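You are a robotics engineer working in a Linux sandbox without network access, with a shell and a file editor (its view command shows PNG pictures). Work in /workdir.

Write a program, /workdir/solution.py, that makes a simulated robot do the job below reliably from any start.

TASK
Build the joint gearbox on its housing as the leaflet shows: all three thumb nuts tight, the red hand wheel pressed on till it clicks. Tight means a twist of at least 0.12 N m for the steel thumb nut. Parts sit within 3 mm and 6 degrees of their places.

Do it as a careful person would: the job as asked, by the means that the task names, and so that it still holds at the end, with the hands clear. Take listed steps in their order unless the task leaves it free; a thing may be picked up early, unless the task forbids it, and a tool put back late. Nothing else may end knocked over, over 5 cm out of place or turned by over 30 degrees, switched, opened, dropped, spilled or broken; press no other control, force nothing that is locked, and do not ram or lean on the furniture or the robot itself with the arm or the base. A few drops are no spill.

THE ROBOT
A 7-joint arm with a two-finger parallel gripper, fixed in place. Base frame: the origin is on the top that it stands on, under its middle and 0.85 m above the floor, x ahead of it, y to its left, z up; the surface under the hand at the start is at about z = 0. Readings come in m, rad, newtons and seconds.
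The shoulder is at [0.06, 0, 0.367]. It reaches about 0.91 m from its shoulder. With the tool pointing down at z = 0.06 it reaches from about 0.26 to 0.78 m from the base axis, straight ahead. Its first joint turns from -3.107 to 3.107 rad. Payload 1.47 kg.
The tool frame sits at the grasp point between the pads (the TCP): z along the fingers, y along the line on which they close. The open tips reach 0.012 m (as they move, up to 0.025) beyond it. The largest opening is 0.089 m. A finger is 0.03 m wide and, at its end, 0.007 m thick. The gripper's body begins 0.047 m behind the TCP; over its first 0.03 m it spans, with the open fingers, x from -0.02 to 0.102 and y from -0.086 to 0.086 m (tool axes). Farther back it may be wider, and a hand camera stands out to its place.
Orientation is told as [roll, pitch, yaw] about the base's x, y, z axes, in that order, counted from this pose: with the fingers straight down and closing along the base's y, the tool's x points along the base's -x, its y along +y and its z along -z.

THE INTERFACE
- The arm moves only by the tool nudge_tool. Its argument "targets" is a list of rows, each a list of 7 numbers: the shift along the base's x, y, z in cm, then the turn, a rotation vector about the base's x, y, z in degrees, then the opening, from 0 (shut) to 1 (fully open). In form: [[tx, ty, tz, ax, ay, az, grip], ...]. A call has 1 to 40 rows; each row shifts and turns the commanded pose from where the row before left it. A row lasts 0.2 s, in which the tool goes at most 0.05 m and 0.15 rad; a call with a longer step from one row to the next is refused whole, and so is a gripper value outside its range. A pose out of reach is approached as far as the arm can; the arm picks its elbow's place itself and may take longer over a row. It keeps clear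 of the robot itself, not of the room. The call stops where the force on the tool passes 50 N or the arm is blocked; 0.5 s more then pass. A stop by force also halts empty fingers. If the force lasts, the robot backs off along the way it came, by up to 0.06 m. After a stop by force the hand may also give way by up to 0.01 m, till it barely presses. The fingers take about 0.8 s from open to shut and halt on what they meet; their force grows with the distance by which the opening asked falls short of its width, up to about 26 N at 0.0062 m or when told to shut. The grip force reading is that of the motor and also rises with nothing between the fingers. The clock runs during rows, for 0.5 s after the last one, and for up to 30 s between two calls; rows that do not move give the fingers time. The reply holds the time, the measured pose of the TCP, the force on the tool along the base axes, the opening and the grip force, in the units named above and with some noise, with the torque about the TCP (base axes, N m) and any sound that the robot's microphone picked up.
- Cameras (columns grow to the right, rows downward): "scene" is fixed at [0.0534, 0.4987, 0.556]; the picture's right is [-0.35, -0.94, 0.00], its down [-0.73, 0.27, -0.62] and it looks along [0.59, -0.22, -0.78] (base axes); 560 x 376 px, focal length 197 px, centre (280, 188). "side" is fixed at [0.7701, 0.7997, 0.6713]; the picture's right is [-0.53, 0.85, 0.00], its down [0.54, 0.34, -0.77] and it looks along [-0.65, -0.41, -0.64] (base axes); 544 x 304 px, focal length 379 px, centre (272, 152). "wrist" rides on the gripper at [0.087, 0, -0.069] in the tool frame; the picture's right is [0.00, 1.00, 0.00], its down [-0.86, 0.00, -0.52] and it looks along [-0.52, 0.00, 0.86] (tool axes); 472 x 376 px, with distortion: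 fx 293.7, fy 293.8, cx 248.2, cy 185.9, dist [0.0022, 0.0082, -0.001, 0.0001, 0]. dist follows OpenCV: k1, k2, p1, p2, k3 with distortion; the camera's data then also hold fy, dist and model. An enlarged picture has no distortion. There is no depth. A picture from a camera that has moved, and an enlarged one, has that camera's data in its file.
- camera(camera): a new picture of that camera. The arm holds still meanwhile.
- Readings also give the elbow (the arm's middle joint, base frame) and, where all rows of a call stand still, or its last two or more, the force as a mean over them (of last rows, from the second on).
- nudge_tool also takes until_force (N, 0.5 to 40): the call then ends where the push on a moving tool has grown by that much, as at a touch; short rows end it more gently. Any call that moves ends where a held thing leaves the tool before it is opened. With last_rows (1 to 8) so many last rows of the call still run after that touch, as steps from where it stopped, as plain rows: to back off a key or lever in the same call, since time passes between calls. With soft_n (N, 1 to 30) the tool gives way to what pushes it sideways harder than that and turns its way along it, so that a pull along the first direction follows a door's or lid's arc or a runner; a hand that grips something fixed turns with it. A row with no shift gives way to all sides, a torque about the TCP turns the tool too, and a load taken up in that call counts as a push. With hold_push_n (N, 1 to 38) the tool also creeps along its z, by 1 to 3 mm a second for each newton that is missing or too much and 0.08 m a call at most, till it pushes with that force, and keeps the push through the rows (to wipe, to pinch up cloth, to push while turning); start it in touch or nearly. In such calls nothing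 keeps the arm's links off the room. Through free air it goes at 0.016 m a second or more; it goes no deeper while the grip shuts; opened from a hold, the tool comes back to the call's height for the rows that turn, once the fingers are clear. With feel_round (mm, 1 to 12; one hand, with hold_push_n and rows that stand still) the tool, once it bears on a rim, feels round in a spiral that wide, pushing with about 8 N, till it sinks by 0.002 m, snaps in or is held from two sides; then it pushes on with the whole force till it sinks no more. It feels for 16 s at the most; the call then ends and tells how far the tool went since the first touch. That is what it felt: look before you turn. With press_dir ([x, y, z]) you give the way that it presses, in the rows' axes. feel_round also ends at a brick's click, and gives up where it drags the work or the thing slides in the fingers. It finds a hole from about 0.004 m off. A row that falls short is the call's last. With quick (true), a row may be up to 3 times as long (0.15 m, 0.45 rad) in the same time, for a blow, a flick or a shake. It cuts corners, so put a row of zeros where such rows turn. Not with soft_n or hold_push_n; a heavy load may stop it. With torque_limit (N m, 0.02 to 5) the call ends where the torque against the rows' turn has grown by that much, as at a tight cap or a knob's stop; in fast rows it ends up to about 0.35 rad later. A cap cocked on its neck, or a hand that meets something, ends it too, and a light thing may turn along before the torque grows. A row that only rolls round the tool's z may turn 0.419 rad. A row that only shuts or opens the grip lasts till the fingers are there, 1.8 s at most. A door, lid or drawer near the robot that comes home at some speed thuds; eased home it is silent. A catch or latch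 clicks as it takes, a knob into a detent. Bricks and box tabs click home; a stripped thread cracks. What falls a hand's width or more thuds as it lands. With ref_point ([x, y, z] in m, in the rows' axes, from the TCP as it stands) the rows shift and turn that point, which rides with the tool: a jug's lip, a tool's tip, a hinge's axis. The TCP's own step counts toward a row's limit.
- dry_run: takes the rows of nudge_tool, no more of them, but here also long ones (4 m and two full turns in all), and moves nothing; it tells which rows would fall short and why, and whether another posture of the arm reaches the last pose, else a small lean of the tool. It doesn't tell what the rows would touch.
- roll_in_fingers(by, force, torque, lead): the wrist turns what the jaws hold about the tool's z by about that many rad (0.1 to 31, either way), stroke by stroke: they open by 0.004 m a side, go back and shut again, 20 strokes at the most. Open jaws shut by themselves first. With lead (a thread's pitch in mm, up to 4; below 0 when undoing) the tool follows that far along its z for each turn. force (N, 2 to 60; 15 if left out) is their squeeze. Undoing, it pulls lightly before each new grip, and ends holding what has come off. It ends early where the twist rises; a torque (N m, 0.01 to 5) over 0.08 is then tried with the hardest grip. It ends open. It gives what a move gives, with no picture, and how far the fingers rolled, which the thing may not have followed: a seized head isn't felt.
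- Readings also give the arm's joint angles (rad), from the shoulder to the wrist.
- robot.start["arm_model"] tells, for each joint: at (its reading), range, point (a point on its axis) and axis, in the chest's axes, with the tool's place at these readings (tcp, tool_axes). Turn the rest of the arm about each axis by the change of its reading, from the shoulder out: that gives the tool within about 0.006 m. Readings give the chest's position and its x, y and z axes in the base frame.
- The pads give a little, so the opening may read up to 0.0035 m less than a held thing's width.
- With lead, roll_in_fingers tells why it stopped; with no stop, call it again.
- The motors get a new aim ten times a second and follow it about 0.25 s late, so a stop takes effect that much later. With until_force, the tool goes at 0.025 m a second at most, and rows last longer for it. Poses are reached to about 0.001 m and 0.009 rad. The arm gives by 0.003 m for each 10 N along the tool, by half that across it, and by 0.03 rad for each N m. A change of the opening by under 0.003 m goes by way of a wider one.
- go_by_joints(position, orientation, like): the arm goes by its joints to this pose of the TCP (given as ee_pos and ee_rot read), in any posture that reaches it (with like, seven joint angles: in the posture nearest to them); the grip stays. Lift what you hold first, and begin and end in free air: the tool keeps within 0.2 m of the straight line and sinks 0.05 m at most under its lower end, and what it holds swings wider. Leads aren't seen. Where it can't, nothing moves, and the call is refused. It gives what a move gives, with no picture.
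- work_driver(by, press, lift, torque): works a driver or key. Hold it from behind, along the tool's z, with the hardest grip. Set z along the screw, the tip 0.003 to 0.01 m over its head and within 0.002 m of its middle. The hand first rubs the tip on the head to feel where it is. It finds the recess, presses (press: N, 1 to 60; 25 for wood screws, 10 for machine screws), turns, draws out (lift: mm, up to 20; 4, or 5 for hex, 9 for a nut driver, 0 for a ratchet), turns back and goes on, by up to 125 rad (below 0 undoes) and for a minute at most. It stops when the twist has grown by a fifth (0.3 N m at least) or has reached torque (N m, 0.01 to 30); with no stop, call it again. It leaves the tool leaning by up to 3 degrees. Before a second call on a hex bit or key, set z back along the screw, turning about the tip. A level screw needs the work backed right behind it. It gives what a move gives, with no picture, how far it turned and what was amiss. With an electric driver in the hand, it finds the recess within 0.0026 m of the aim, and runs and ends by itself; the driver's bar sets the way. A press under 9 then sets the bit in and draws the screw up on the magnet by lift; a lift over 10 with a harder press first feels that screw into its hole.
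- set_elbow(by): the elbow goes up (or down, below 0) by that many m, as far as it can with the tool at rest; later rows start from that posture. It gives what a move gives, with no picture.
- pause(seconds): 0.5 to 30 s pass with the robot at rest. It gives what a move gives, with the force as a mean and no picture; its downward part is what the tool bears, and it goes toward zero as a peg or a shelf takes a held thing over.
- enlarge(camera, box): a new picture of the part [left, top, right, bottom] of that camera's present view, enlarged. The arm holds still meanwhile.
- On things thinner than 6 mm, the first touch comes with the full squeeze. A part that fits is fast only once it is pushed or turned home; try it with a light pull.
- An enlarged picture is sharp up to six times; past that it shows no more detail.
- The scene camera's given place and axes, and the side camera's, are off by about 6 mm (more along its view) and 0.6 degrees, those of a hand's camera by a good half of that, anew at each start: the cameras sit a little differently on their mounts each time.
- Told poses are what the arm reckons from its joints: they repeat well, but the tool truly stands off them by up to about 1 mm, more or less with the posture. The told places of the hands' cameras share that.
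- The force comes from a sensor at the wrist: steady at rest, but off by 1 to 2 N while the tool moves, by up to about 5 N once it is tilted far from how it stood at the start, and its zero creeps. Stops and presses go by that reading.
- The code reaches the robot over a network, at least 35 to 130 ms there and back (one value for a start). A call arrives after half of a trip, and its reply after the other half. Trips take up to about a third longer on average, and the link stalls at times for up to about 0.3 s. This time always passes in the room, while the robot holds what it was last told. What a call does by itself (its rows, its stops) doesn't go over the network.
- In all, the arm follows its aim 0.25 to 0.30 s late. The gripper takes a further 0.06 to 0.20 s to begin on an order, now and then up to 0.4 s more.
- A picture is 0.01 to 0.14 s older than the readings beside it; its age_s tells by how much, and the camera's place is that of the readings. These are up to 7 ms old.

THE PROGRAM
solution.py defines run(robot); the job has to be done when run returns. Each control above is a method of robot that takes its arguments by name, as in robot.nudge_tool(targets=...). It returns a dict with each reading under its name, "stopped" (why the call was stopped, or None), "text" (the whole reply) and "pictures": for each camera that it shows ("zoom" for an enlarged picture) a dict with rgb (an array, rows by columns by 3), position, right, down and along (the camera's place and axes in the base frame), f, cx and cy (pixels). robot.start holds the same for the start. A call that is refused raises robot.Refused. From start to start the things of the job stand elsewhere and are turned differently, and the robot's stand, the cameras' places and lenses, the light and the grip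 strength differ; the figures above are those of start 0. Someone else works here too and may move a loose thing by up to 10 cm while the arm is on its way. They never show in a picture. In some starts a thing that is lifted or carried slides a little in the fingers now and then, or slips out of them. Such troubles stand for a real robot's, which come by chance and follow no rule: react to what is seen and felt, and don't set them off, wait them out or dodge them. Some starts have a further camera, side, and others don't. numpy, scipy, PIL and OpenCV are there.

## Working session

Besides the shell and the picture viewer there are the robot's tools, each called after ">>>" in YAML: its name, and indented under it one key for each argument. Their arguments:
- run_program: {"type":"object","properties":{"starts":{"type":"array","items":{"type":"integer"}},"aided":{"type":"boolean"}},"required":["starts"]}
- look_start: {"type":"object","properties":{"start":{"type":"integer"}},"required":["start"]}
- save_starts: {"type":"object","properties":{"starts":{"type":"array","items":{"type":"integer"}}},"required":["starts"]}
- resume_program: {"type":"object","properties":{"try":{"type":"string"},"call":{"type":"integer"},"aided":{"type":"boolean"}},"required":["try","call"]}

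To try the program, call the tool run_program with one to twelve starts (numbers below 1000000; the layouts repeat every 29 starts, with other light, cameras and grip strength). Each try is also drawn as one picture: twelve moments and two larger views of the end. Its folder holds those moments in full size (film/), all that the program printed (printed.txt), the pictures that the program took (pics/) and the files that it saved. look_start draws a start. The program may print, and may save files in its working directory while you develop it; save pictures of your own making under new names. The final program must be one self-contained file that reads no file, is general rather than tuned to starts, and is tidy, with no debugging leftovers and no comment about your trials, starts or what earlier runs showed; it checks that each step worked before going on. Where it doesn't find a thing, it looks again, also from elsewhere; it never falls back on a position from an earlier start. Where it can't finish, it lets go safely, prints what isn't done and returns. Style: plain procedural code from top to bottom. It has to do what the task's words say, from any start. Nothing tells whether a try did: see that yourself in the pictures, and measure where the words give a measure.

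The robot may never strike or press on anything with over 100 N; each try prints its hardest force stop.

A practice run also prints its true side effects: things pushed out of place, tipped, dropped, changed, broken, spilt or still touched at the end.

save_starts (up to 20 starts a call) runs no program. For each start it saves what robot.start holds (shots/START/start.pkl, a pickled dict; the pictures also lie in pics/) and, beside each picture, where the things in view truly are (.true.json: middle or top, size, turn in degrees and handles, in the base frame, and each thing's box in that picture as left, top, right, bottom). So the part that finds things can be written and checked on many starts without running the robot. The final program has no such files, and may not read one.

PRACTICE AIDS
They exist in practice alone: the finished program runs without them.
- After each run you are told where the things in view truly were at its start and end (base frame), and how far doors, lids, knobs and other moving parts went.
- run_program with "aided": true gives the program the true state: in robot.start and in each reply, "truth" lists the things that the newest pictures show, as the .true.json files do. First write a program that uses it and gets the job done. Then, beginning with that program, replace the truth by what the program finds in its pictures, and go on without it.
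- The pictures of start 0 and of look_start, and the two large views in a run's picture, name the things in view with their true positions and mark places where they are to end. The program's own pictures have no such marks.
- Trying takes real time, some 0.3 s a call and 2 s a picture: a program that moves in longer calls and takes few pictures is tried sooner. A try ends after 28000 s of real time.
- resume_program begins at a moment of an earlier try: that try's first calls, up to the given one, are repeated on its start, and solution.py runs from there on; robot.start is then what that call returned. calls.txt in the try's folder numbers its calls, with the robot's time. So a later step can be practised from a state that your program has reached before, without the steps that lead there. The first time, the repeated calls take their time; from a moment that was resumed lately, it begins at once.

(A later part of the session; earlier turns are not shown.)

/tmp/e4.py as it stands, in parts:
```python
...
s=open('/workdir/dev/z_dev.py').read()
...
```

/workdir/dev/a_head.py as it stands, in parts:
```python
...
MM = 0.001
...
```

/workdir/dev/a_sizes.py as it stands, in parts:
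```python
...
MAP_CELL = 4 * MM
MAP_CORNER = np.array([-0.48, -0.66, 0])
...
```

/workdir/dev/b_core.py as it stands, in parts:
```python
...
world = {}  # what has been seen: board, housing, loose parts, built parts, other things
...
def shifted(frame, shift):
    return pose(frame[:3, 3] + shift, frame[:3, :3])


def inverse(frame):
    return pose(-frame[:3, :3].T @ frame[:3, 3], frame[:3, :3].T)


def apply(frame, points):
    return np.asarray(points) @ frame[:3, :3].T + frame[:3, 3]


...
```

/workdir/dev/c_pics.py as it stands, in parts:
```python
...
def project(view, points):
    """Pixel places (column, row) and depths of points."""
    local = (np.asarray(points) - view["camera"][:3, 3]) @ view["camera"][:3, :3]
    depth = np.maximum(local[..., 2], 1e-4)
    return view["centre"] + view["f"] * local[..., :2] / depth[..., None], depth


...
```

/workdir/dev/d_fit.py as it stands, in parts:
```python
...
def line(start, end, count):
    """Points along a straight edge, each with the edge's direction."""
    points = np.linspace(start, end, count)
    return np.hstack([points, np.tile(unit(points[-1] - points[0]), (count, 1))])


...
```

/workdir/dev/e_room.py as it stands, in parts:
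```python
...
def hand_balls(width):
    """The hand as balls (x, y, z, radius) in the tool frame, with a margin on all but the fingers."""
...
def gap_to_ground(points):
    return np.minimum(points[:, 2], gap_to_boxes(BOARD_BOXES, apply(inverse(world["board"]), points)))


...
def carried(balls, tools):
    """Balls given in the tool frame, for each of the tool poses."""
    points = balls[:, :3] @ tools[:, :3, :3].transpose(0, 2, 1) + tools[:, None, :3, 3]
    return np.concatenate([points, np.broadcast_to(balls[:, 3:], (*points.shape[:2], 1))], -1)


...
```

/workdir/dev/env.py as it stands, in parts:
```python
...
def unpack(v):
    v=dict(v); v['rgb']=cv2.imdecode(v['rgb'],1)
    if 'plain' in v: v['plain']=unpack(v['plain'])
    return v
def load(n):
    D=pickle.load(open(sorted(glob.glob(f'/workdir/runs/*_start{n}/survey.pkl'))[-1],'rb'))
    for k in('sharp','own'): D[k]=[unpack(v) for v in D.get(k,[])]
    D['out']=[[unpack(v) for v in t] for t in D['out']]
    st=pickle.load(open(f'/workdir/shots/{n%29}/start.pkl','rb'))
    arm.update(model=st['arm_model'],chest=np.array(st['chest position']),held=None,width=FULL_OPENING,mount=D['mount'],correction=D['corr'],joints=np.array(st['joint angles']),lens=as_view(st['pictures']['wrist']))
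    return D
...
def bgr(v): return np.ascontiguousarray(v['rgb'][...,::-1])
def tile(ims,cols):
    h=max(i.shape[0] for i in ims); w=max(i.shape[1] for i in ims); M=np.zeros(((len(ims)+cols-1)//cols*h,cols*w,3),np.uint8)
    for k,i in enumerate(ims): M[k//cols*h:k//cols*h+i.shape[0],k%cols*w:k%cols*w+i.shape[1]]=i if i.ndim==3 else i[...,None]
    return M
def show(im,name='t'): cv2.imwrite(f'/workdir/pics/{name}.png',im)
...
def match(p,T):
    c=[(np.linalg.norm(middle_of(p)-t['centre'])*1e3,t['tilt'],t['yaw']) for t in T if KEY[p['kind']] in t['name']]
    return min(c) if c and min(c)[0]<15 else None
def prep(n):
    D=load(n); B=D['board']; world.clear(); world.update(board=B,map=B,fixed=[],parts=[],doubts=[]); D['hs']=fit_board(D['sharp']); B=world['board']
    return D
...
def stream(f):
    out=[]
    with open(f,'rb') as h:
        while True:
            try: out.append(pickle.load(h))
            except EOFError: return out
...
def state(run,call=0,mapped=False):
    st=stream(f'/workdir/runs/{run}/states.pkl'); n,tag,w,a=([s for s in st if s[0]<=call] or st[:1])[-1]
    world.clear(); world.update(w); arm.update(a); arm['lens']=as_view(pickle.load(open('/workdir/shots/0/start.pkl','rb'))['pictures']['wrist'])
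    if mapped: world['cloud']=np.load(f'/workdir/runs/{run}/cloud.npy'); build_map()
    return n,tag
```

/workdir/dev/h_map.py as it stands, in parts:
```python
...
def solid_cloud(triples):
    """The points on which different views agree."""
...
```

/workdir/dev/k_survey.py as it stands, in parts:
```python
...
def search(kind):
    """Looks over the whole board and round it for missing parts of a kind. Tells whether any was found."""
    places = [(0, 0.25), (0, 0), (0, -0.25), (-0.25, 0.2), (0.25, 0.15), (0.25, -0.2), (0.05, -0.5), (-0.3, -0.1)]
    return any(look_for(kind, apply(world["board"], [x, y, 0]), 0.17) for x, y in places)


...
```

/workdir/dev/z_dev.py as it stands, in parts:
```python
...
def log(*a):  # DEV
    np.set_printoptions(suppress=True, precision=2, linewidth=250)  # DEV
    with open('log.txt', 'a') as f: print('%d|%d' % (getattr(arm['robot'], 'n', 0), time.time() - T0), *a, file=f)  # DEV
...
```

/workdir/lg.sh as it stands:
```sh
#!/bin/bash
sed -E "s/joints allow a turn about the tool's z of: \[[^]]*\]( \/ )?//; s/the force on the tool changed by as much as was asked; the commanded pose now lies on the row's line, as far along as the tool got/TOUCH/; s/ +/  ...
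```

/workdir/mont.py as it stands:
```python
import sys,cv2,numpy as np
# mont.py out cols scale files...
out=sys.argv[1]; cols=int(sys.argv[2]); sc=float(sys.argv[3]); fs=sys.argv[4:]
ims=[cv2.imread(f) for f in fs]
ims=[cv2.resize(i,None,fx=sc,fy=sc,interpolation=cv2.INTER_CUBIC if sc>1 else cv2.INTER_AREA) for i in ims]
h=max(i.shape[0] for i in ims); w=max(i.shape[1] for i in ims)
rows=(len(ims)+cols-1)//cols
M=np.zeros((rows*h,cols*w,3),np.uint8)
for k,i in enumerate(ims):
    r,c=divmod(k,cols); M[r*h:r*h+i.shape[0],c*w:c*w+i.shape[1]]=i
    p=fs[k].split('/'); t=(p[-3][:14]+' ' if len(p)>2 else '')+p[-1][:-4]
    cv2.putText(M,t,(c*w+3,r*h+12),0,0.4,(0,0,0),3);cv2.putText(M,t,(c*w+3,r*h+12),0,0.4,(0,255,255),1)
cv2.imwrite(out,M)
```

```bash
cd /workdir && ./lg.sh runs/011_start40/log.txt | grep -E "found" | cut -c1-900; ./lg.sh runs/011_start40/log.txt | grep -vE "stroke|sight|hold |seat |over |found" | cut -c1-190 | tail -42
```

```text
154|617 found [(disc, 0.76, [125, 278, 24], 18), (flange, 0.9, [195, 55, 38], 0), (ring, 0.8, [320, 75, 31], 0), (wheel, 0.87, [431, 598, 7], 0), (shaft, 0.8, [341, 539, 43], 0), (roller, 0.79, [299, 424, 28], 0), (roller, 0.79, [410, 391, 9], 0), (roller, 0.79, [265, 633, 5], 86), (roller, 0.77, [109, 657, 9], 0), (roller, 0.76, [304, 165, 29], 0), (roller, 0.76, [100, 608, 9], 0), (roller, 0.74, [332, 639, 8], 0), (roller, 0.68, [108, 357, 11], 0), (roller, 0.67, [131, 389, 10], 0), (nut, 0.77, [186, 575, 23], 0), (nut, 0.73, [366, 387, 25], 0), (nut, 0.7, [167, 663, 6], 0), (bearing, 0.89, [369, 442, 23], 0)]
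630|1548 LOOKED for roller [0.27 0.64 0. ] 0.13 4 [(0.83, array([265., 634., 7.]), 87)]
630|1554 ROLLER [ 0.42 324.61 7.29] tilt 88 lean 68 slant 20 cost 8.4
633|1565 send {} err [ 2.69 -0.14 3.39] F [ 0.86 -3.23 5.01] w 21.8 
634|1566 close roller 0.75 0.83 [ 0.5 -1.01 0.21] [ 1.19 -0. -0.59]
636|1568 send {until_force: 8} err [ 2.21 -0.81 15.71] F [ 3.7 1.6 -2. ] w 22.1 stopped in row 5: TOUCH
636|1568 grip 22.1 of 14.0 [ 3.7 1.6 -2. ] [ 2.21 -0.81 15.71]
637|1569 send {} err [ 2.21 -0.81 0. ] F [ 3.92 1.6 -1.89] w 22.1 
638|1571 send {} err [-0.59 -0.01 2.51] F [ 0. 0.8 -0.6] w 21.1 
667|1601 LOOKED for roller [0.27 0.63 0. ] 0.13 4 [(0.85, array([265., 634., 7.]), 87)]
667|1607 ROLLER [ 0.28 324.68 7.36] tilt 88 lean 38 slant 50 cost 9.0
672|1620 close roller 0.87 0.89 [0.25 0.85 0.08] [ 0.45 -0. 0.01]
673|1621 send {} err [ 2.1 -0.76 2.46] F [ 0.3 -2.9 4.4] w 21.8 
674|1622 send {until_force: 8} err [ 5.8 0.54 28.46] F [-0.2 0.9 -0.3] w 21.1 stopped in row 4: TOUCH
674|1622 grip 21.1 of 14.0 [-0.2 0.9 -0.3] [ 5.8 0.54 28.46]
675|1623 send {} err [5.8 0.34 0. ] F [-0.22 0.8 -0.12] w 21.1 
705|1654 LOOKED for roller [0.27 0.63 0. ] 0.13 4 [(0.83, array([265., 634., 7.]), 88)]
705|1659 ROLLER [ 0.37 324.44 7.28] tilt 88 STAGE 90 lean 73 slant 15 cost 9.8
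709|1669 close roller 0.90 0.73 [0.15 1.32 0.08] [ 0.45 0. -0.18]
711|1672 send {until_force: 8} err [ 1.94 -0.69 21.78] F [ 3.4 0.6 -2. ] w 22.1 stopped in row 4: TOUCH
711|1672 grip 22.1 of 14.0 [ 3.4 0.6 -2. ] [ 1.94 -0.69 21.78]
713|1675 send {} err [ 0.04 -0.39 2.58] F [-0.1 1. -0.3] w 21.1 
742|1703 LOOKED for roller [0.27 0.63 0. ] 0.13 4 [(0.81, array([265., 634., 8.]), 86)]
742|1708 ROLLER [ 0.19 324.56 7.6 ] tilt 87 lean 52 slant 34 cost 8.7
746|1718 close roller 0.70 0.77 [ 0.47 -1.12 -0.09] [-0.5 -0. -0.67]
747|1719 send {} err [2.98 1.1 7.62] F [ 2.2 -2.4 9.5] w 22.1 
748|1720 send {until_force: 8} err [ 8.58 2. 33.22] F [ 0.6 -2.3 3.3] w 21.8 stopped in row 5: TOUCH
748|1720 grip 21.8 of 14.0 [ 0.6 -2.3 3.3] [ 8.58 2. 33.22]
749|1721 send {} err [ 5.76 0.96 -0.51] F [ 0.49 -2.32 3.25] w 21.8 
779|1750 LOOKED for roller [0.27 0.63 0. ] 0.13 4 [(0.82, array([265., 634., 7.]), 87)]
779|1755 ROLLER [ 0.43 324.57 7.43] tilt 87 STAGE 90 lean 87 slant 0 cost 9.7
783|1766 close roller 0.82 0.88 [ 0.27 -0.59 0.26] [ 1.51 -0. -0.39]
784|1767 send {} err [-2.22 -1.23 -1.83] F [-2. -1.1 -1.9] w 20.8 
785|1769 send {until_force: 8} err [ 0.38 -0.93 24.67] F [-0.3 0.1 -0.8] w 21.1 stopped in row 3: TOUCH
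785|1769 grip 21.1 of 14.0 [-0.3 0.1 -0.8] [ 0.38 -0.93 24.67]
816|1801 LOOKED for roller [0.27 0.63 0. ] 0.13 4 [(0.84, array([265., 634., 7.]), 87)]
816|1807 ROLLER [ 0.37 324.31 7.43] tilt 87 lean 53 slant 35 cost 10.7
821|1821 close roller 0.88 0.81 [0.08 1.54 0.12] [0.67 0.01 0.85]
822|1822 send {} err [ 5.98 -0.65 5.81] F [ 2.8 -3.1 6.9] w 22.4 
823|1823 send {until_force: 8} err [10.68 0.75 30.81] F [-0.7 -1.5 1.7] w 22.4 stopped in row 4: TOUCH
823|1823 grip 22.4 of 14.0 [-0.7 -1.5 1.7] [10.68 0.75 30.81]
824|1825 send {} err [ 5.18 1.36 -0.87] F [-0.53 -1.44 1.63] w 22.4 
854|1855 LOOKED for roller [0.27 0.64 0. ] 0.13 4 [(0.83, array([265., 634., 7.]), 87)]
```

```bash
cd /workdir && for n in 49 57; do echo == $n; ./lg.sh runs/011_start$n/log.txt | grep -E "found" | cut -c1-900; ./lg.sh runs/011_start$n/log.txt | grep -vE "stroke|sight|hold |found" | cut -c1-190 | tail -62; done; cat runs/011_start45/log.txt; tail -5 runs/011_start45/calls.txt
```

```text
== 49
154|731 found [(disc, 0.78, [197, 264, 27], 0), (flange, 0.87, [195, 154, 36], 0), (ring, 0.85, [321, 174, 30], 0), (wheel, 0.87, [125, 589, 16], 36), (shaft, 0.81, [185, 758, 3], 92), (roller, 0.82, [195, 677, 26], 0), (roller, 0.81, [258, 633, 25], 0), (roller, 0.78, [403, 732, 9], 0), (roller, 0.77, [106, 755, 8], 0), (roller, 0.77, [77, 678, 8], 0), (roller, 0.75, [127, 696, 2], 83), (roller, 0.74, [364, 644, 26], 0), (roller, 0.73, [289, 278, 27], 0), (roller, 0.71, [120, 405, 5], 83), (nut, 0.77, [210, 525, 23], 0), (nut, 0.75, [85, 383, 5], 0), (nut, 0.75, [311, 664, 22], 0), (bearing, 0.55, [378, 307, 25], 0)]
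433|1440 ROLLER [-188.15 49.97 7.06] tilt 90 lean 60 slant 30 cost 3.8
438|1451 close roller 0.91 0.84 [-0.86 0. -0.05] [-0.2 -0.17 0.22]
441|1456 grip 14.0 of 14.0 [-0.24 -0.31 -1.11] [-0.24 0.26 -0.14]
443|1468 rows [ 2.53 0.74 -0.87 2.29 -0.81 0.69 -0.69] [ 1.69 0.51 0. 2.24 -1.28 1.12 -0.44]
448|1487 over 19.2 [-0.14 0.02] [ 0.4 -0.2 -1.2]
452|1494 seat roller 0.97 [ 0.01 -0.14 -0.04] [-0.11 -0.2 0.01] misfit 0.0
452|1494 ROLLER [-188.09 269.15 10. ] tilt 0 lean 0 slant 0 cost 0.8
456|1501 close roller 0.31 0.42 [-1.43 3.34 -0. ] [-0. 0. -0.]
484|1529 LOOKED for roller [0.08 0.68 0. ] 0.13 4 [(0.64, array([ 73., 686., 10.]), 0)]
484|1530 ROLLER [-192.07 277.53 10. ] tilt 0 lean 0 slant 0 cost 0.8
488|1539 close roller 0.95 0.75 [-0.43 -0.41 -0. ] [-0. -0. 0.]
490|1543 send {until_force: 8} err [ 0. 4.35 12.97] F [ 0.4 -1.2 1.1] w 20.8 stopped in row 8: TOUCH
490|1543 grip 20.8 of 14.0 [ 0.4 -1.2 1.1] [ 0. 4.35 12.97]
491|1544 send {} err [0. 4.25 0.1 ] F [ 0.2 -1.33 1.53] w 20.8 
492|1545 send {} err [0.1 4.05 0.07] F [ 0.2 -0.5 -1. ] w 20.8 
520|1569 LOOKED for roller [0.07 0.69 0. ] 0.13 4 [(0.77, array([ 73., 688., 10.]), 0)]
520|1570 ROLLER [-192.06 279.48 10. ] tilt 0 lean 0 slant 0 cost 0.8
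524|1579 close roller 0.89 0.58 [ 0.75 0.67 -0. ] [-0. -0. 0.]
526|1582 send {until_force: 8} err [ 0.12 1.02 13.37] F [ 0.2 -0.5 -0.3] w 21.3 stopped in row 8: TOUCH
526|1582 grip 21.3 of 14.0 [ 0.2 -0.5 -0.3] [ 0.12 1.02 13.37]
556|1609 LOOKED for roller [0.07 0.69 0. ] 0.13 4 [(0.73, array([ 73., 688., 10.]), 0)]
556|1610 ROLLER [-192.13 279.63 10. ] tilt 0 lean 0 slant 0 cost 0.7
560|1615 close roller 0.90 0.64 [ 0.83 -0.31 -0. ] [0. 0. 0.]
562|1618 send {until_force: 8} err [ 1.11 4.66 12.87] F [ 0.2 -1.1 0.6] w 21.3 stopped in row 8: TOUCH
562|1618 grip 21.3 of 14.0 [ 0.2 -1.1 0.6] [ 1.11 4.66 12.87]
563|1619 send {} err [1.01 4.46 0.1 ] F [ 0.15 -1.3 1.21] w 20.8 
564|1621 send {} err [ 0.91 3.66 -1.03] F [ 0.2 -0.4 -0.7] w 20.8 
592|1645 LOOKED for roller [0.07 0.69 0. ] 0.13 4 [(0.72, array([ 74., 691., 10.]), 0)]
592|1646 ROLLER [-191.37 282.34 10. ] tilt 0 lean 0 slant 0 cost 1.0
596|1654 close roller 0.94 0.77 [-0.22 -0.69 -0. ] [-0. -0. 0.]
598|1658 send {until_force: 8} err [ 0.31 0.62 13.47] F [ 0. -0.8 -0.2] w 21.3 stopped in row 8: TOUCH
598|1658 grip 21.3 of 14.0 [ 0. -0.8 -0.2] [ 0.31 0.62 13.47]
628|1685 LOOKED for roller [0.07 0.69 0. ] 0.13 4 [(0.76, array([ 74., 691., 10.]), 0)]
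628|1686 ROLLER [-191.37 282.26 10. ] tilt 0 lean 0 slant 0 cost 1.1
632|1693 close roller 0.87 0.53 [ 1.32 0.07 -0. ] [-0. -0. 0.]
634|1697 send {until_force: 8} err [-0.52 0.74 13.37] F [ 0.5 0.2 -0.4] w 21.3 stopped in row 8: TOUCH
634|1697 grip 21.3 of 14.0 [ 0.5 0.2 -0.4] [-0.52 0.74 13.37]
664|1723 LOOKED for roller [0.08 0.69 0. ] 0.13 4 [(0.73, array([ 74., 691., 10.]), 0)]
664|1724 ROLLER [-191.48 282.42 10. ] tilt 0 lean 0 slant 0 cost 1.1
668|1729 close roller 0.97 0.74 [ 1.04 -1.07 -0. ] [-0. 0. -0.]
670|1733 send {until_force: 8} err [ 1.46 2.82 10.67] F [-0.3 -0.8 0.4] w 20.8 stopped in row 8: TOUCH
670|1733 grip 20.8 of 14.0 [-0.3 -0.8 0.4] [ 1.46 2.82 10.67]
671|1734 send {} err [1.66 2.92 0.2 ] F [-0.42 -0.8 1.05] w 20.8 
672|1736 send {} err [ 1.56 2.42 -1.03] F [ 0.1 -0.2 -1.4] w 20.8 
700|1760 LOOKED for roller [0.07 0.69 0. ] 0.13 4 [(0.72, array([ 75., 692., 10.]), 0)]
700|1761 ROLLER [-190.32 283.39 10. ] tilt 0 lean 0 slant 0 cost 1.2
704|1769 close roller 0.96 0.55 [ 0.77 0.48 -0. ] [-0. 0. -0.]
706|1773 send {until_force: 8} err [-0.24 1.29 14.57] F [-0.1 -0.2 -0.3] w 20.8 stopped in row 7: TOUCH
706|1773 grip 20.8 of 14.0 [-0.1 -0.2 -0.3] [-0.24 1.29 14.57]
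736|1801 LOOKED for roller [0.08 0.69 0. ] 0.13 4 [(0.74, array([ 75., 692., 10.]), 0)]
736|1802 ROLLER [-190.48 283.62 10. ] tilt 0 lean 0 slant 0 cost 1.2
740|1808 close roller 0.96 0.73 [ 0.19 0.2 -0. ] [-0. -0. -0.]
742|1812 send {until_force: 8} err [ 0.79 2.95 14.17] F [-0.2 -0.8 0.1] w 20.8 stopped in row 8: TOUCH
742|1812 grip 20.8 of 14.0 [-0.2 -0.8 0.1] [ 0.79 2.95 14.17]
743|1814 send {} err [0.89 2.95 0.2 ] F [-0.47 -1.1 0.98] w 20.8 
744|1815 send {} err [ 1.39 2.95 -0.33] F [ 0.3 -0.1 -1.8] w 20.8 
772|1839 LOOKED for roller [0.07 0.69 0. ] 0.13 4 [(0.74, array([ 76., 695., 10.]), 0)]
772|1840 ROLLER [-188.73 286.01 10. ] tilt 0 lean 0 slant 0 cost 1.7
776|1847 close roller 0.96 0.78 [ 0.04 -0.71 -0. ] [ 0. -0. 0.]
778|1850 send {until_force: 8} err [-0.18 0.41 13.67] F [ 0.6 -0.8 -0.9] w 21.3 stopped in row 8: TOUCH
778|1850 grip 21.3 of 14.0 [ 0.6 -0.8 -0.9] [-0.18 0.41 13.67]
808|1878 LOOKED for roller [0.08 0.69 0. ] 0.13 4 [(0.75, array([ 77., 695., 10.]), 0)]
== 57
154|639 found [(disc, 0.69, [197, 265, 27], 0), (flange, 0.83, [195, 155, 36], 0), (ring, 0.75, [320, 175, 29], 0), (wheel, 0.8, [175, 532, 25], 0), (shaft, 0.79, [112, 501, 24], 0), (roller, 0.81, [318, 726, 8], 0), (roller, 0.8, [364, 339, 27], 0), (roller, 0.79, [308, 548, 27], 0), (roller, 0.76, [399, 669, 8], 0), (roller, 0.76, [397, 632, 8], 0), (roller, 0.75, [259, 734, 7], 0), (roller, 0.75, [106, 626, 8], 0), (roller, 0.74, [129, 619, 3], 89), (roller, 0.42, [476, 535, 20], 44), (nut, 0.74, [120, 420, 6], 0), (nut, 0.71, [352, 596, 23], 0), (nut, 0.71, [379, 426, 23], 0), (bearing, 0.61, [407, 526, 14], 89)]
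346|1132 felt 6.8
350|1139 seat roller 0.85 [0.08 0.25 0.27] [-0.06 0.01 0. ] misfit 0.0
350|1147 ROLLER [133.7 260.35 10. ] tilt 0 lean 30 slant 30 cost 3.1
354|1164 close roller 0.87 0.72 [ 0.94 0.21 -0. ] [0. 0. 0.]
357|1170 grip 14.0 of 14.0 [-1.45 -0.28 -0.01] [-0.17 0.17 0.09]
365|1205 send {until_force: 8} err [ 0.37 -0.06 2.3 ] F [-0.9 -2.9 6.4] w 13.7 
365|1205 over 1.8 [ 0.37 -0.06] [-0.9 -2.9 6.4]
366|1211 send {} err [ 0.27 -0.06 2.2 ] F [-0.96 -0.22 0.35] w 20.3 
369|1215 seat roller 0.93 [-0.17 -0.01 0.95] [-0.07 -0.07 0. ] misfit 0.0
369|1223 ROLLER [ 53.37 318.02 10. ] tilt 0 lean 22 slant 22 cost 2.3
373|1233 close roller 0.87 0.78 [-0.24 1.05 -0. ] [-0. -0. -0.]
376|1238 grip 13.7 of 14.0 [-1.54 -0.31 -0.55] [-0.16 -0.37 0.22]
384|1274 send {until_force: 8} err [0.06 0.52 2.34] F [-1. -0.3 3. ] w 13.7 
384|1274 over 1.8 [0.06 0.52] [-1. -0.3 3. ]
388|1282 seat roller 0.96 [0.18 0.09 0.88] [-0.19 -0.05 -0. ] misfit 0.0
388|1287 ROLLER [ -5.51 325.46 10. ] tilt 0 lean 15 slant 15 cost 2.8
392|1298 close roller 0.93 0.68 [-0.26 0.68 -0. ] [-0. -0. -0.]
394|1300 send {until_force: 8} err [ 0.46 -0.52 26.34] F [-1.3 0.4 -0.4] w 20.3 stopped in row 4: TOUCH
394|1300 grip 20.3 of 14.0 [-1.3 0.4 -0.4] [ 0.46 -0.52 26.34]
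424|1331 LOOKED for roller [0.26 0.73 0. ] 0.13 4 [(0.77, array([259., 733., 10.]), 0)]
424|1336 ROLLER [ -5.53 325.04 10. ] tilt 0 lean 15 slant 15 cost 2.9
428|1346 close roller 0.89 0.82 [-0.51 -1.77 -0. ] [-0. 0. -0.]
430|1348 send {until_force: 8} err [ 0.41 -0.48 24.96] F [-1.2 -1.1 0.4] w 20.3 stopped in row 4: TOUCH
430|1348 grip 20.3 of 14.0 [-1.2 -1.1 0.4] [ 0.41 -0.48 24.96]
460|1380 LOOKED for roller [0.26 0.73 0. ] 0.13 4 [(0.76, array([260., 733., 10.]), 0)]
460|1385 ROLLER [ -5.4 324.96 10. ] tilt 0 lean 15 slant 15 cost 3.7
464|1398 close roller 0.88 0.61 [-0.55 1.21 -0. ] [-0. 0. -0.]
466|1400 send {until_force: 8} err [ 0.51 -0.68 28.76] F [-2.3 -1.2 0.6] w 20.3 stopped in row 3: TOUCH
466|1400 grip 20.3 of 14.0 [-2.3 -1.2 0.6] [ 0.51 -0.68 28.76]
496|1427 LOOKED for roller [0.26 0.73 0. ] 0.13 4 [(0.73, array([259., 734., 10.]), 0)]
496|1433 ROLLER [ -5.8 325.31 10. ] tilt 0 lean 45 slant 45 cost 3.6
501|1443 close roller 0.94 0.92 [-0. 0.7 -0. ] [0. 0. 0.]
503|1446 send {until_force: 8} err [-0.32 -0.23 22.48] F [-3.1 -1.1 2.1] w 20.3 stopped in row 5: TOUCH
503|1446 grip 20.3 of 14.0 [-3.1 -1.1 2.1] [-0.32 -0.23 22.48]
533|1475 LOOKED for roller [0.26 0.73 0. ] 0.13 4 [(0.76, array([259., 733., 10.]), 0)]
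533|1482 ROLLER [ -6.03 325.23 10. ] tilt 0 lean 30 slant 30 cost 4.9
537|1495 close roller 0.85 0.83 [-0.03 -2.63 -0. ] [-0. 0. 0.]
537|1502 ROLLER [ -6.05 322.6 10. ] tilt 0 lean 30 slant 30 cost 4.4
541|1510 close roller 0.87 0.83 [ 0.06 0.1 -0. ] [-0. 0. 0.]
543|1512 send {until_force: 8} err [-0.63 -0.99 17.8 ] F [-2.9 -1.2 0.3] w 20.3 stopped in row 6: TOUCH
543|1512 grip 20.3 of 14.0 [-2.9 -1.2 0.3] [-0.63 -0.99 17.8 ]
573|1535 LOOKED for roller [0.26 0.73 0. ] 0.13 4 [(0.74, array([259., 733., 10.]), 0)]
573|1544 ROLLER [ -5.48 325.07 10. ] tilt 0 lean 15 slant 15 cost 5.8
577|1556 close roller 0.82 0.64 [-0.78 1.04 -0. ] [-0. 0. 0.]
579|1558 send {until_force: 8} err [ 0.14 -0.52 27.96] F [-2.5 -1.2 0.6] w 20.3 stopped in row 3: TOUCH
579|1558 grip 20.3 of 14.0 [-2.5 -1.2 0.6] [ 0.14 -0.52 27.96]
609|1584 LOOKED for roller [0.26 0.73 0. ] 0.13 4 [(0.74, array([259., 733., 10.]), 0)]
609|1594 ROLLER [ -5.82 325.05 10. ] tilt 0 lean 45 slant 45 cost 6.0
614|1607 close roller 0.95 0.92 [ 0.13 1.01 -0. ] [-0. 0. -0.]
616|1609 send {until_force: 8} err [ 0.06 -0.48 22.08] F [-2.9 -1.6 1.7] w 20.3 stopped in row 5: TOUCH
616|1609 grip 20.3 of 14.0 [-2.9 -1.6 1.7] [ 0.06 -0.48 22.08]
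646|1635 LOOKED for roller [0.26 0.73 0. ] 0.13 4 [(0.75, array([259., 733., 10.]), 0)]
646|1645 ROLLER [ -5.88 324.96 10. ] tilt 0 lean 15 slant 15 cost 6.2
650|1661 close roller 0.89 0.78 [-0.02 -1.64 -0. ] [-0. 0. -0.]
652|1663 send {until_force: 8} err [-0.04 -0.53 24.46] F [-2. -1.3 1. ] w 20.3 stopped in row 4: TOUCH
652|1663 grip 20.3 of 14.0 [-2. -1.3 1. ] [-0.04 -0.53 24.46]
682|1689 LOOKED for roller [0.26 0.73 0. ] 0.13 4 [(0.76, array([260., 733., 10.]), 0)]
682|1702 ROLLER [ -5.31 325.07 10. ] tilt 0 lean 22 slant 22 cost 7.6
686|1715 close roller 0.92 0.68 [-0.31 0.99 -0. ] [-0. 0. -0.]
688|1718 send {until_force: 8} err [-0.02 -0.02 28.49] F [-1.4 -0.4 1.4] w 20.3 stopped in row 3: TOUCH
688|1718 grip 20.3 of 14.0 [-1.4 -0.4 1.4] [-0.02 -0.02 28.49]
718|1743 LOOKED for roller [0.26 0.73 0. ] 0.13 4 [(0.76, array([260., 733., 10.]), 0)]
3|10   tight way -54.0 1
3|10   tight way -69.9 1
3|10   tight way -81.4 1
3|10   tight way -67.0 1
3|10   tight way -88.4 1
3|11   tight way -75.4 1
3|11   tight way -40.2 1
3|11   tight way -40.8 1
3|11   tight way -43.3 1
3|11   tight way -64.2 1
3|11   tight way -33.0 1
3|11   tight way -54.8 1
3|11   tight way -57.3 1
3|11   tight way -19.7 1
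3|11   tight way -39.1 1
3|11   tight way -54.5 1
3|12   tight way -43.8 1
3|12   tight way -54.5 1
3|12   tight way -61.7 0
3|12   tight way -63.6 1
3|12   tight way -33.2 1
3|12   tight way -57.1 1
3|12   tight way -38.5 1
3|12   tight way -27.6 1
3|12   tight way -18.7 1
3|12   tight way -23.4 1
3|12   tight way -36.8 1
3|13   tight way -56.3 1
3|13   tight way -33.9 1
1 0.1 s camera
2 1.5 s camera
3 3.8 s nudge_tool
```

```bash
cd /workdir && cat > /tmp/a.py <<'E'
exec(open('/workdir/dev/env.py').read())
ims=[]
for run,call in(('011_start49',520),('011_start57',460),('011_start40',667)):
    state(run,call)
    kind,place,radius,views=pickle.load(open(f'/workdir/runs/{run}/look{call:04d}.pkl','rb'))
    for v in views[0::1][:4:1]:
        v=unpack(v); p=project(v,place)[0].astype(int)
        im=bgr(v); x0,y0=np.clip(p-[230,230],0,np.array(im.shape[1::-1])-460)
        ims.append((255*(im[y0:y0+460,x0:x0+460]/255.)**.7).astype(np.uint8))
show(tile(ims,4))
E
OMP_NUM_THREADS=1 python3 /tmp/a.py
```

```text
(no output)
```

View /workdir/pics/t.png

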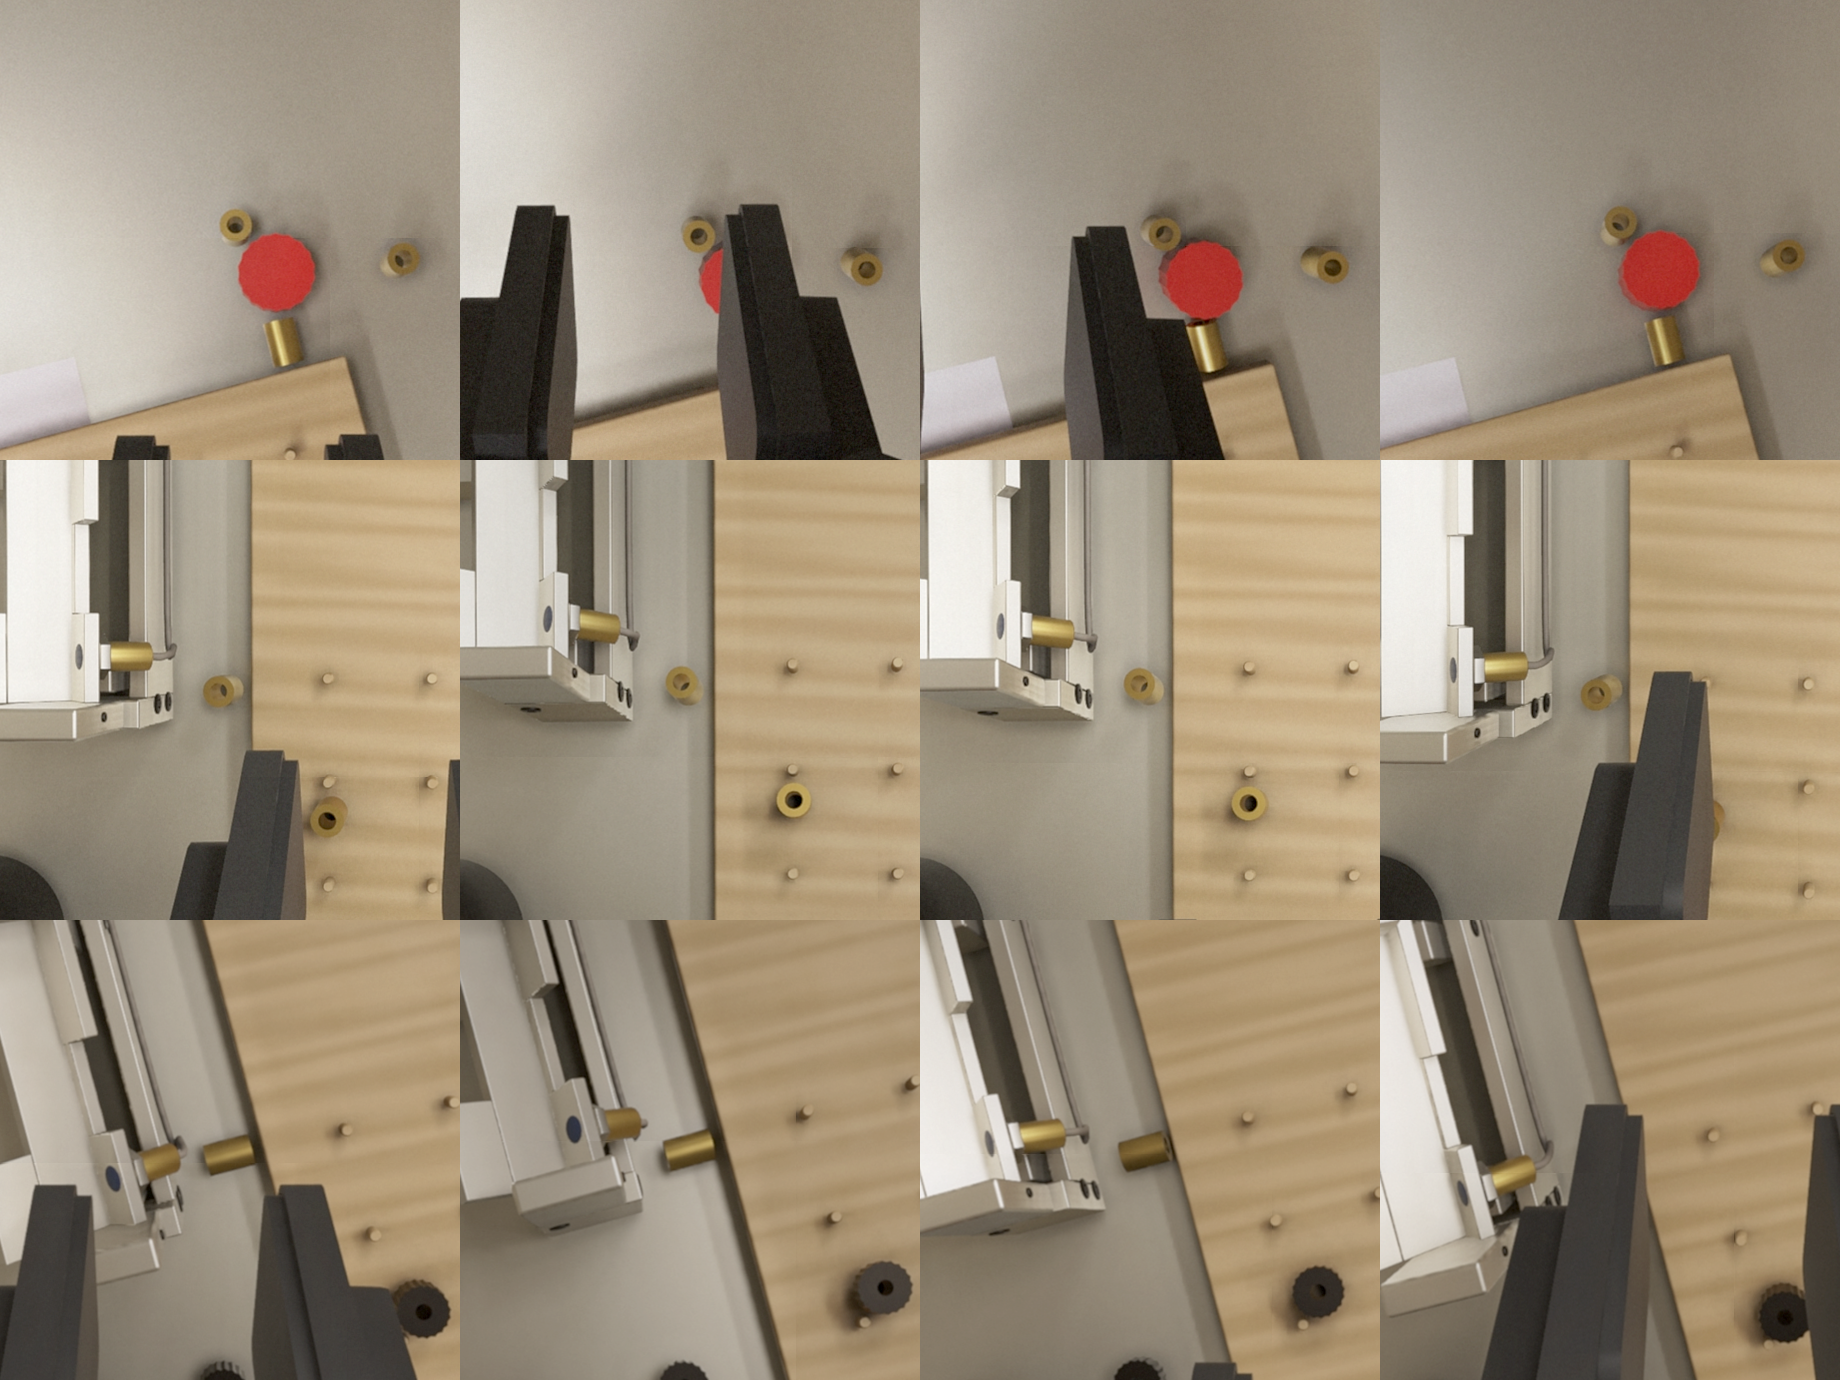

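```bash
cd /workdir; cat > dev/t_contacts.py <<'E'
exec(open('/workdir/dev/env.py').read())
import re
def contacts(run):
    st=stream(f'/workdir/runs/{run}/states.pkl'); out=[]
    L=open(f'/workdir/runs/{run}/log.txt').read().splitlines()
    for a,l in zip(L,L[1:]):
        m=re.match(r'(\d+)\|\d+\s+grip (\S+) of (\S+) \[(.*?)\] \[(.*?)\]',l)
        if m and 'until_force' in a:
            c=int(m[1]); nx=[s for s in st if s[0]>c][0]
            if not nx[2]['failed ways']: continue
            e=np.array(m[5].split(),float)
            if np.linalg.norm(e)<3: continue
            cl=[x for x in L if ' close ' in x and int(x.split('|')[0])<=c][-1]
            sh=np.array(re.search(r'\[(.*?)\]',cl)[1].split(),float)
            out.append((c,shifted(nx[2]['failed ways'][-1],(e+sh)*MM),float(m[2])*MM,e,np.array(m[4].split(),float)))
    return out
E
cat > /tmp/a.py <<'E'
exec(open('/workdir/dev/t_contacts.py').read())
for n in (29,33,37,40,43,46,48,51,54,57):
    run=f'011_start{n}'; C=contacts(run)
    if not C: continue
    state(run,C[0][0],True); B=inverse(world['board'])
    world['parts']=[]
    for c,t,w,e,F in C:
        b=carried(hand_balls(w),t[None])[0]
        cells=(apply(inverse(world["map"]), b[:,:3]) - MAP_CORNER) / MAP_CELL
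        g=ndimage.map_coordinates(world["free"], cells.T, order=1, mode="nearest")-b[:,3]
        k=g.argmin(); L=B@t
        print(n,c,'tcp',(L[:3,3]*1e3).round(),'z',L[:3,2].round(2),'x',L[:3,0].round(2),'e',e.round(1),'gap %.1f'%(g[k]*1e3),'ball',(hand_balls(w)[k]*1e3).round(),(apply(B,b[k,:3])*1e3).round(),'ground %.1f'%(1e3*(gap_to_ground(b[:,:3])-b[:,3]).min()))
E
OMP_NUM_THREADS=1 python3 /tmp/a.py | sed -E 's/ +/ /g'
```

```text
29 541 tcp [ 53. 321. 38.] z [ 0. 0.38 -0.92] x [0.01 0.92 0.38] e [ 0.1 -1.3 4.8] gap 3.0 ball [ 15. -21. 25. 0.] [ 32. 345. 21.] ground 2.1
29 577 tcp [ 54. 325. 40.] z [ 0. 0.38 -0.92] x [-0. -0.92 -0.38] e [0.8 0. 6.8] gap 0.9 ball [-15. 21. 25. 0.] [ 33. 348. 23.] ground 5.9
40 200 tcp [-156. -31. 70.] z [ 0.31 -0. -0.95] x [-0.82 0.51 -0.27] e [-2.3 -3.4 24.7] gap 329.0 ball [-15. 31. 23. 0.] [-121. -12. 58.] ground 36.5
40 377 tcp [146. 83. 35.] z [ 0. -0. -1.] x [-0. 1. -0.] e [0.4 0. 6.3] gap 28.8 ball [ 0. 38. -46. 19.] [184. 83. 82.] ground 3.6
40 485 tcp [ 3. 328. 56.] z [-0. 0.07 -1. ] x [ 0. -1. -0.07] e [ 2.1 -0.5 27.5] gap 4.0 ball [-15. -18. 25. 0.] [ 20. 345. 32.] ground 13.4
40 523 tcp [ 10. 325. 63.] z [ 0. 0.57 -0.82] x [0. 0.82 0.57] e [10.1 0.8 32.2] gap 0.1 ball [ 15. -11. 25. 0.] [ -0. 351. 51.] ground 22.4
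40 561 tcp [ 13. 325. 64.] z [ 0. 0.47 -0.88] x [-0.01 -0.88 -0.47] e [12. 3.6 32.5] gap 1.0 ball [-15. 11. 25. 0.] [ 1. 350. 49.] ground 21.8
40 599 tcp [ 11. 323. 61.] z [-0. 0.57 -0.82] x [-0. 0.82 0.57] e [11. 1.3 30.6] gap 1.7 ball [ 15. -11. 25. 0.] [ 0. 349. 49.] ground 20.2
40 636 tcp [ 3. 322. 48.] z [-0.01 0.35 -0.94] x [ 0.01 -0.94 -0.35] e [ 2.2 -0.8 15.7] gap 4.0 ball [-15. -18. 25. 0.] [ 21. 345. 30.] ground 6.0
40 674 tcp [ 6. 320. 58.] z [ 0. 0.77 -0.64] x [0. 0.64 0.77] e [ 5.8 0.5 28.5] gap 3.3 ball [15. 11. 25. 0.] [ 17. 348. 53.] ground 20.9
40 711 tcp [ 2. 327. 53.] z [-0. 0.26 -0.97] x [0. 0.97 0.26] e [ 1.9 -0.7 21.8] gap 1.4 ball [15. 18. 25. 0.] [ 21. 348. 33.] ground 11.4
40 748 tcp [ 9. 321. 64.] z [-0.01 0.56 -0.83] x [ 0.01 -0.83 -0.56] e [ 8.6 2. 33.2] gap 3.3 ball [-15. -11. 25. 0.] [ 20. 348. 51.] ground 21.0
40 785 tcp [ 1. 326. 54.] z [-0. -0. -1.] x [-0. -1. 0.] e [ 0.4 -0.9 24.7] gap 6.9 ball [-16. -18. 22. 0.] [ 19. 342. 32.] ground 10.8
40 823 tcp [ 11. 324. 62.] z [ 0. 0.57 -0.82] x [0. 0.82 0.57] e [10.7 0.8 30.8] gap 0.9 ball [ 15. -11. 25. 0.] [ -0. 350. 50.] ground 21.5
46 555 tcp [-141. 339. 33.] z [ 0. -0. -1.] x [-1. -0. -0.] e [0.2 0.4 5.1] gap 13.5 ball [ 0. 42. -47. 19.] [-141. 381. 80.] ground 7.8
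51 276 tcp [146. 10. 35.] z [ 0. -0. -1.] x [ 0. 1. -0.] e [0.4 0.7 6.1] gap 33.6 ball [ 0. 38. -46. 19.] [185. 10. 81.] ground 4.0
51 462 tcp [126. 329. 40.] z [-0. 0.26 -0.97] x [-0. -0.97 -0.26] e [ 0.6 0.5 10.2] gap 0.1 ball [-16. 19. 22. 0.] [106. 350. 23.] ground 8.0
51 498 tcp [125. 326. 37.] z [-0. 0.38 -0.92] x [0. 0.92 0.38] e [ 0.4 -0.4 7.2] gap 0.4 ball [ 15. -16. 25. 0.] [110. 350. 20.] ground 6.5
51 552 tcp [ 96. 328. 40.] z [-0. 0.26 -0.97] x [-0. -0.97 -0.26] e [ 0.5 -0.4 10.1] gap 0.2 ball [-16. 21. 22. 0.] [ 75. 350. 23.] ground 7.5
57 394 tcp [ -5. 326. 65.] z [ 0.07 0.25 -0.97] x [0.25 0.93 0.26] e [ 0.5 -0.5 26.3] gap 1.6 ball [ 15. -14. 25. 0.] [-13. 350. 45.] ground 19.3
57 430 tcp [ -6. 320. 63.] z [ 0. 0.26 -0.97] x [ 0. -0.97 -0.26] e [ 0.4 -0.5 25. ] gap 8.3 ball [-15. -14. 25. 0.] [ 8. 341. 42.] ground 16.8
57 466 tcp [ -5. 323. 66.] z [ 0. 0.26 -0.97] x [-0. 0.97 0.26] e [ 0.5 -0.7 28.8] gap 6.7 ball [15. 14. 25. 0.] [ 8. 344. 46.] ground 21.0
57 503 tcp [ -6. 316. 60.] z [ 0. 0.71 -0.71] x [-0. 0.71 0.71] e [-0.3 -0.2 22.5] gap 7.7 ball [15. 14. 25. 0.] [ 8. 345. 53.] ground 18.5
57 543 tcp [ -7. 317. 58.] z [-0. 0.5 -0.87] x [-0. -0.87 -0.5 ] e [-0.6 -1. 17.8] gap 7.7 ball [-15. -14. 25. 0.] [ 7. 343. 44.] ground 12.8
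57 579 tcp [ -6. 323. 66.] z [ 0. 0.26 -0.97] x [-0. 0.97 0.26] e [ 0.1 -0.5 28. ] gap 6.5 ball [15. 14. 25. 0.] [ 8. 344. 45.] ground 20.3
57 616 tcp [ -6. 316. 60.] z [ 0. 0.71 -0.71] x [-0. 0.71 0.71] e [ 0.1 -0.5 22.1] gap 7.8 ball [15. 14. 25. 0.] [ 8. 344. 53.] ground 18.0
57 652 tcp [ -6. 320. 62.] z [ 0. 0.26 -0.97] x [ 0. -0.97 -0.26] e [-0. -0.5 24.5] gap 8.2 ball [-15. -14. 25. 0.] [ 8. 341. 42.] ground 16.3
57 688 tcp [ -6. 325. 66.] z [ 0.1 0.37 -0.92] x [0.24 0.89 0.38] e [-0. -0. 28.5] gap 1.7 ball [ 15. -17. 25. 0.] [-16. 352. 49.] ground 20.5
```

```bash
cd /workdir && cat > /tmp/a.py <<'E'
exec(open('/workdir/dev/t_contacts.py').read())
ims=[]
def plot(P,ax,rng,col,im=None,r=1):
    s=6
    if im is None:
        im=np.full(((rng[3]-rng[2])*s,(rng[1]-rng[0])*s,3),255,np.uint8)
        for a in range(rng[0],rng[1],10): cv2.line(im,((a-rng[0])*s,0),((a-rng[0])*s,2000),(225,)*3); cv2.putText(im,str(a),((a-rng[0])*s,12),0,.4,(0,0,0))
        for a in range(rng[2],rng[3],10): cv2.line(im,(0,(rng[3]-a)*s),(2000,(rng[3]-a)*s),(225,)*3); cv2.putText(im,str(a),(0,(rng[3]-a)*s),0,.4,(0,0,0))
    for p in P: cv2.circle(im,(int((p[ax[0]]-rng[0])*s),int((rng[3]-p[ax[1]])*s)),r,col,-1)
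    return im
for n in (57,40,29):
    D=prep(n); P=[v['plain'] for v in D['sharp']]
    tri=[P[k:k+3] for k in (1,3,5)]+D['out']
    raw=apply(inverse(world['board']),solid_cloud(tri))*1e3
    raw=raw[(raw[:,0]>-40)&(raw[:,0]<150)&(raw[:,1]>315)&(raw[:,1]<400)]
    a=plot(raw[raw[:,0]>25],(1,2),(320,400,0,100),(200,100,0)); plot(raw[raw[:,0]<25],(1,2),(320,400,0,100),(0,0,255),a)
    b=plot(raw[(raw[:,2]<35)&(raw[:,2]>10)],(0,1),(-40,150,300,400),(200,100,0)); plot(raw[raw[:,2]>35],(0,1),(-40,150,300,400),(0,0,255),b)
    ims.append(np.hstack([a,b]))
show(tile(ims[:2],1))
E
OMP_NUM_THREADS=4 python3 /tmp/a.py; python3 mont.py pics/u.png 3 0.8 runs/011_start57/s0501_close_roller.jpg runs/011_start57/s0428_close_roller.jpg runs/011_start57/s0537_close_roller.jpg  runs/011_start40/s0672_close_roller.jpg runs/011_start40/s0783_close_roller.jpg runs/011_start29/s0539_close_nut.jpg
```

```text
(no output)
```

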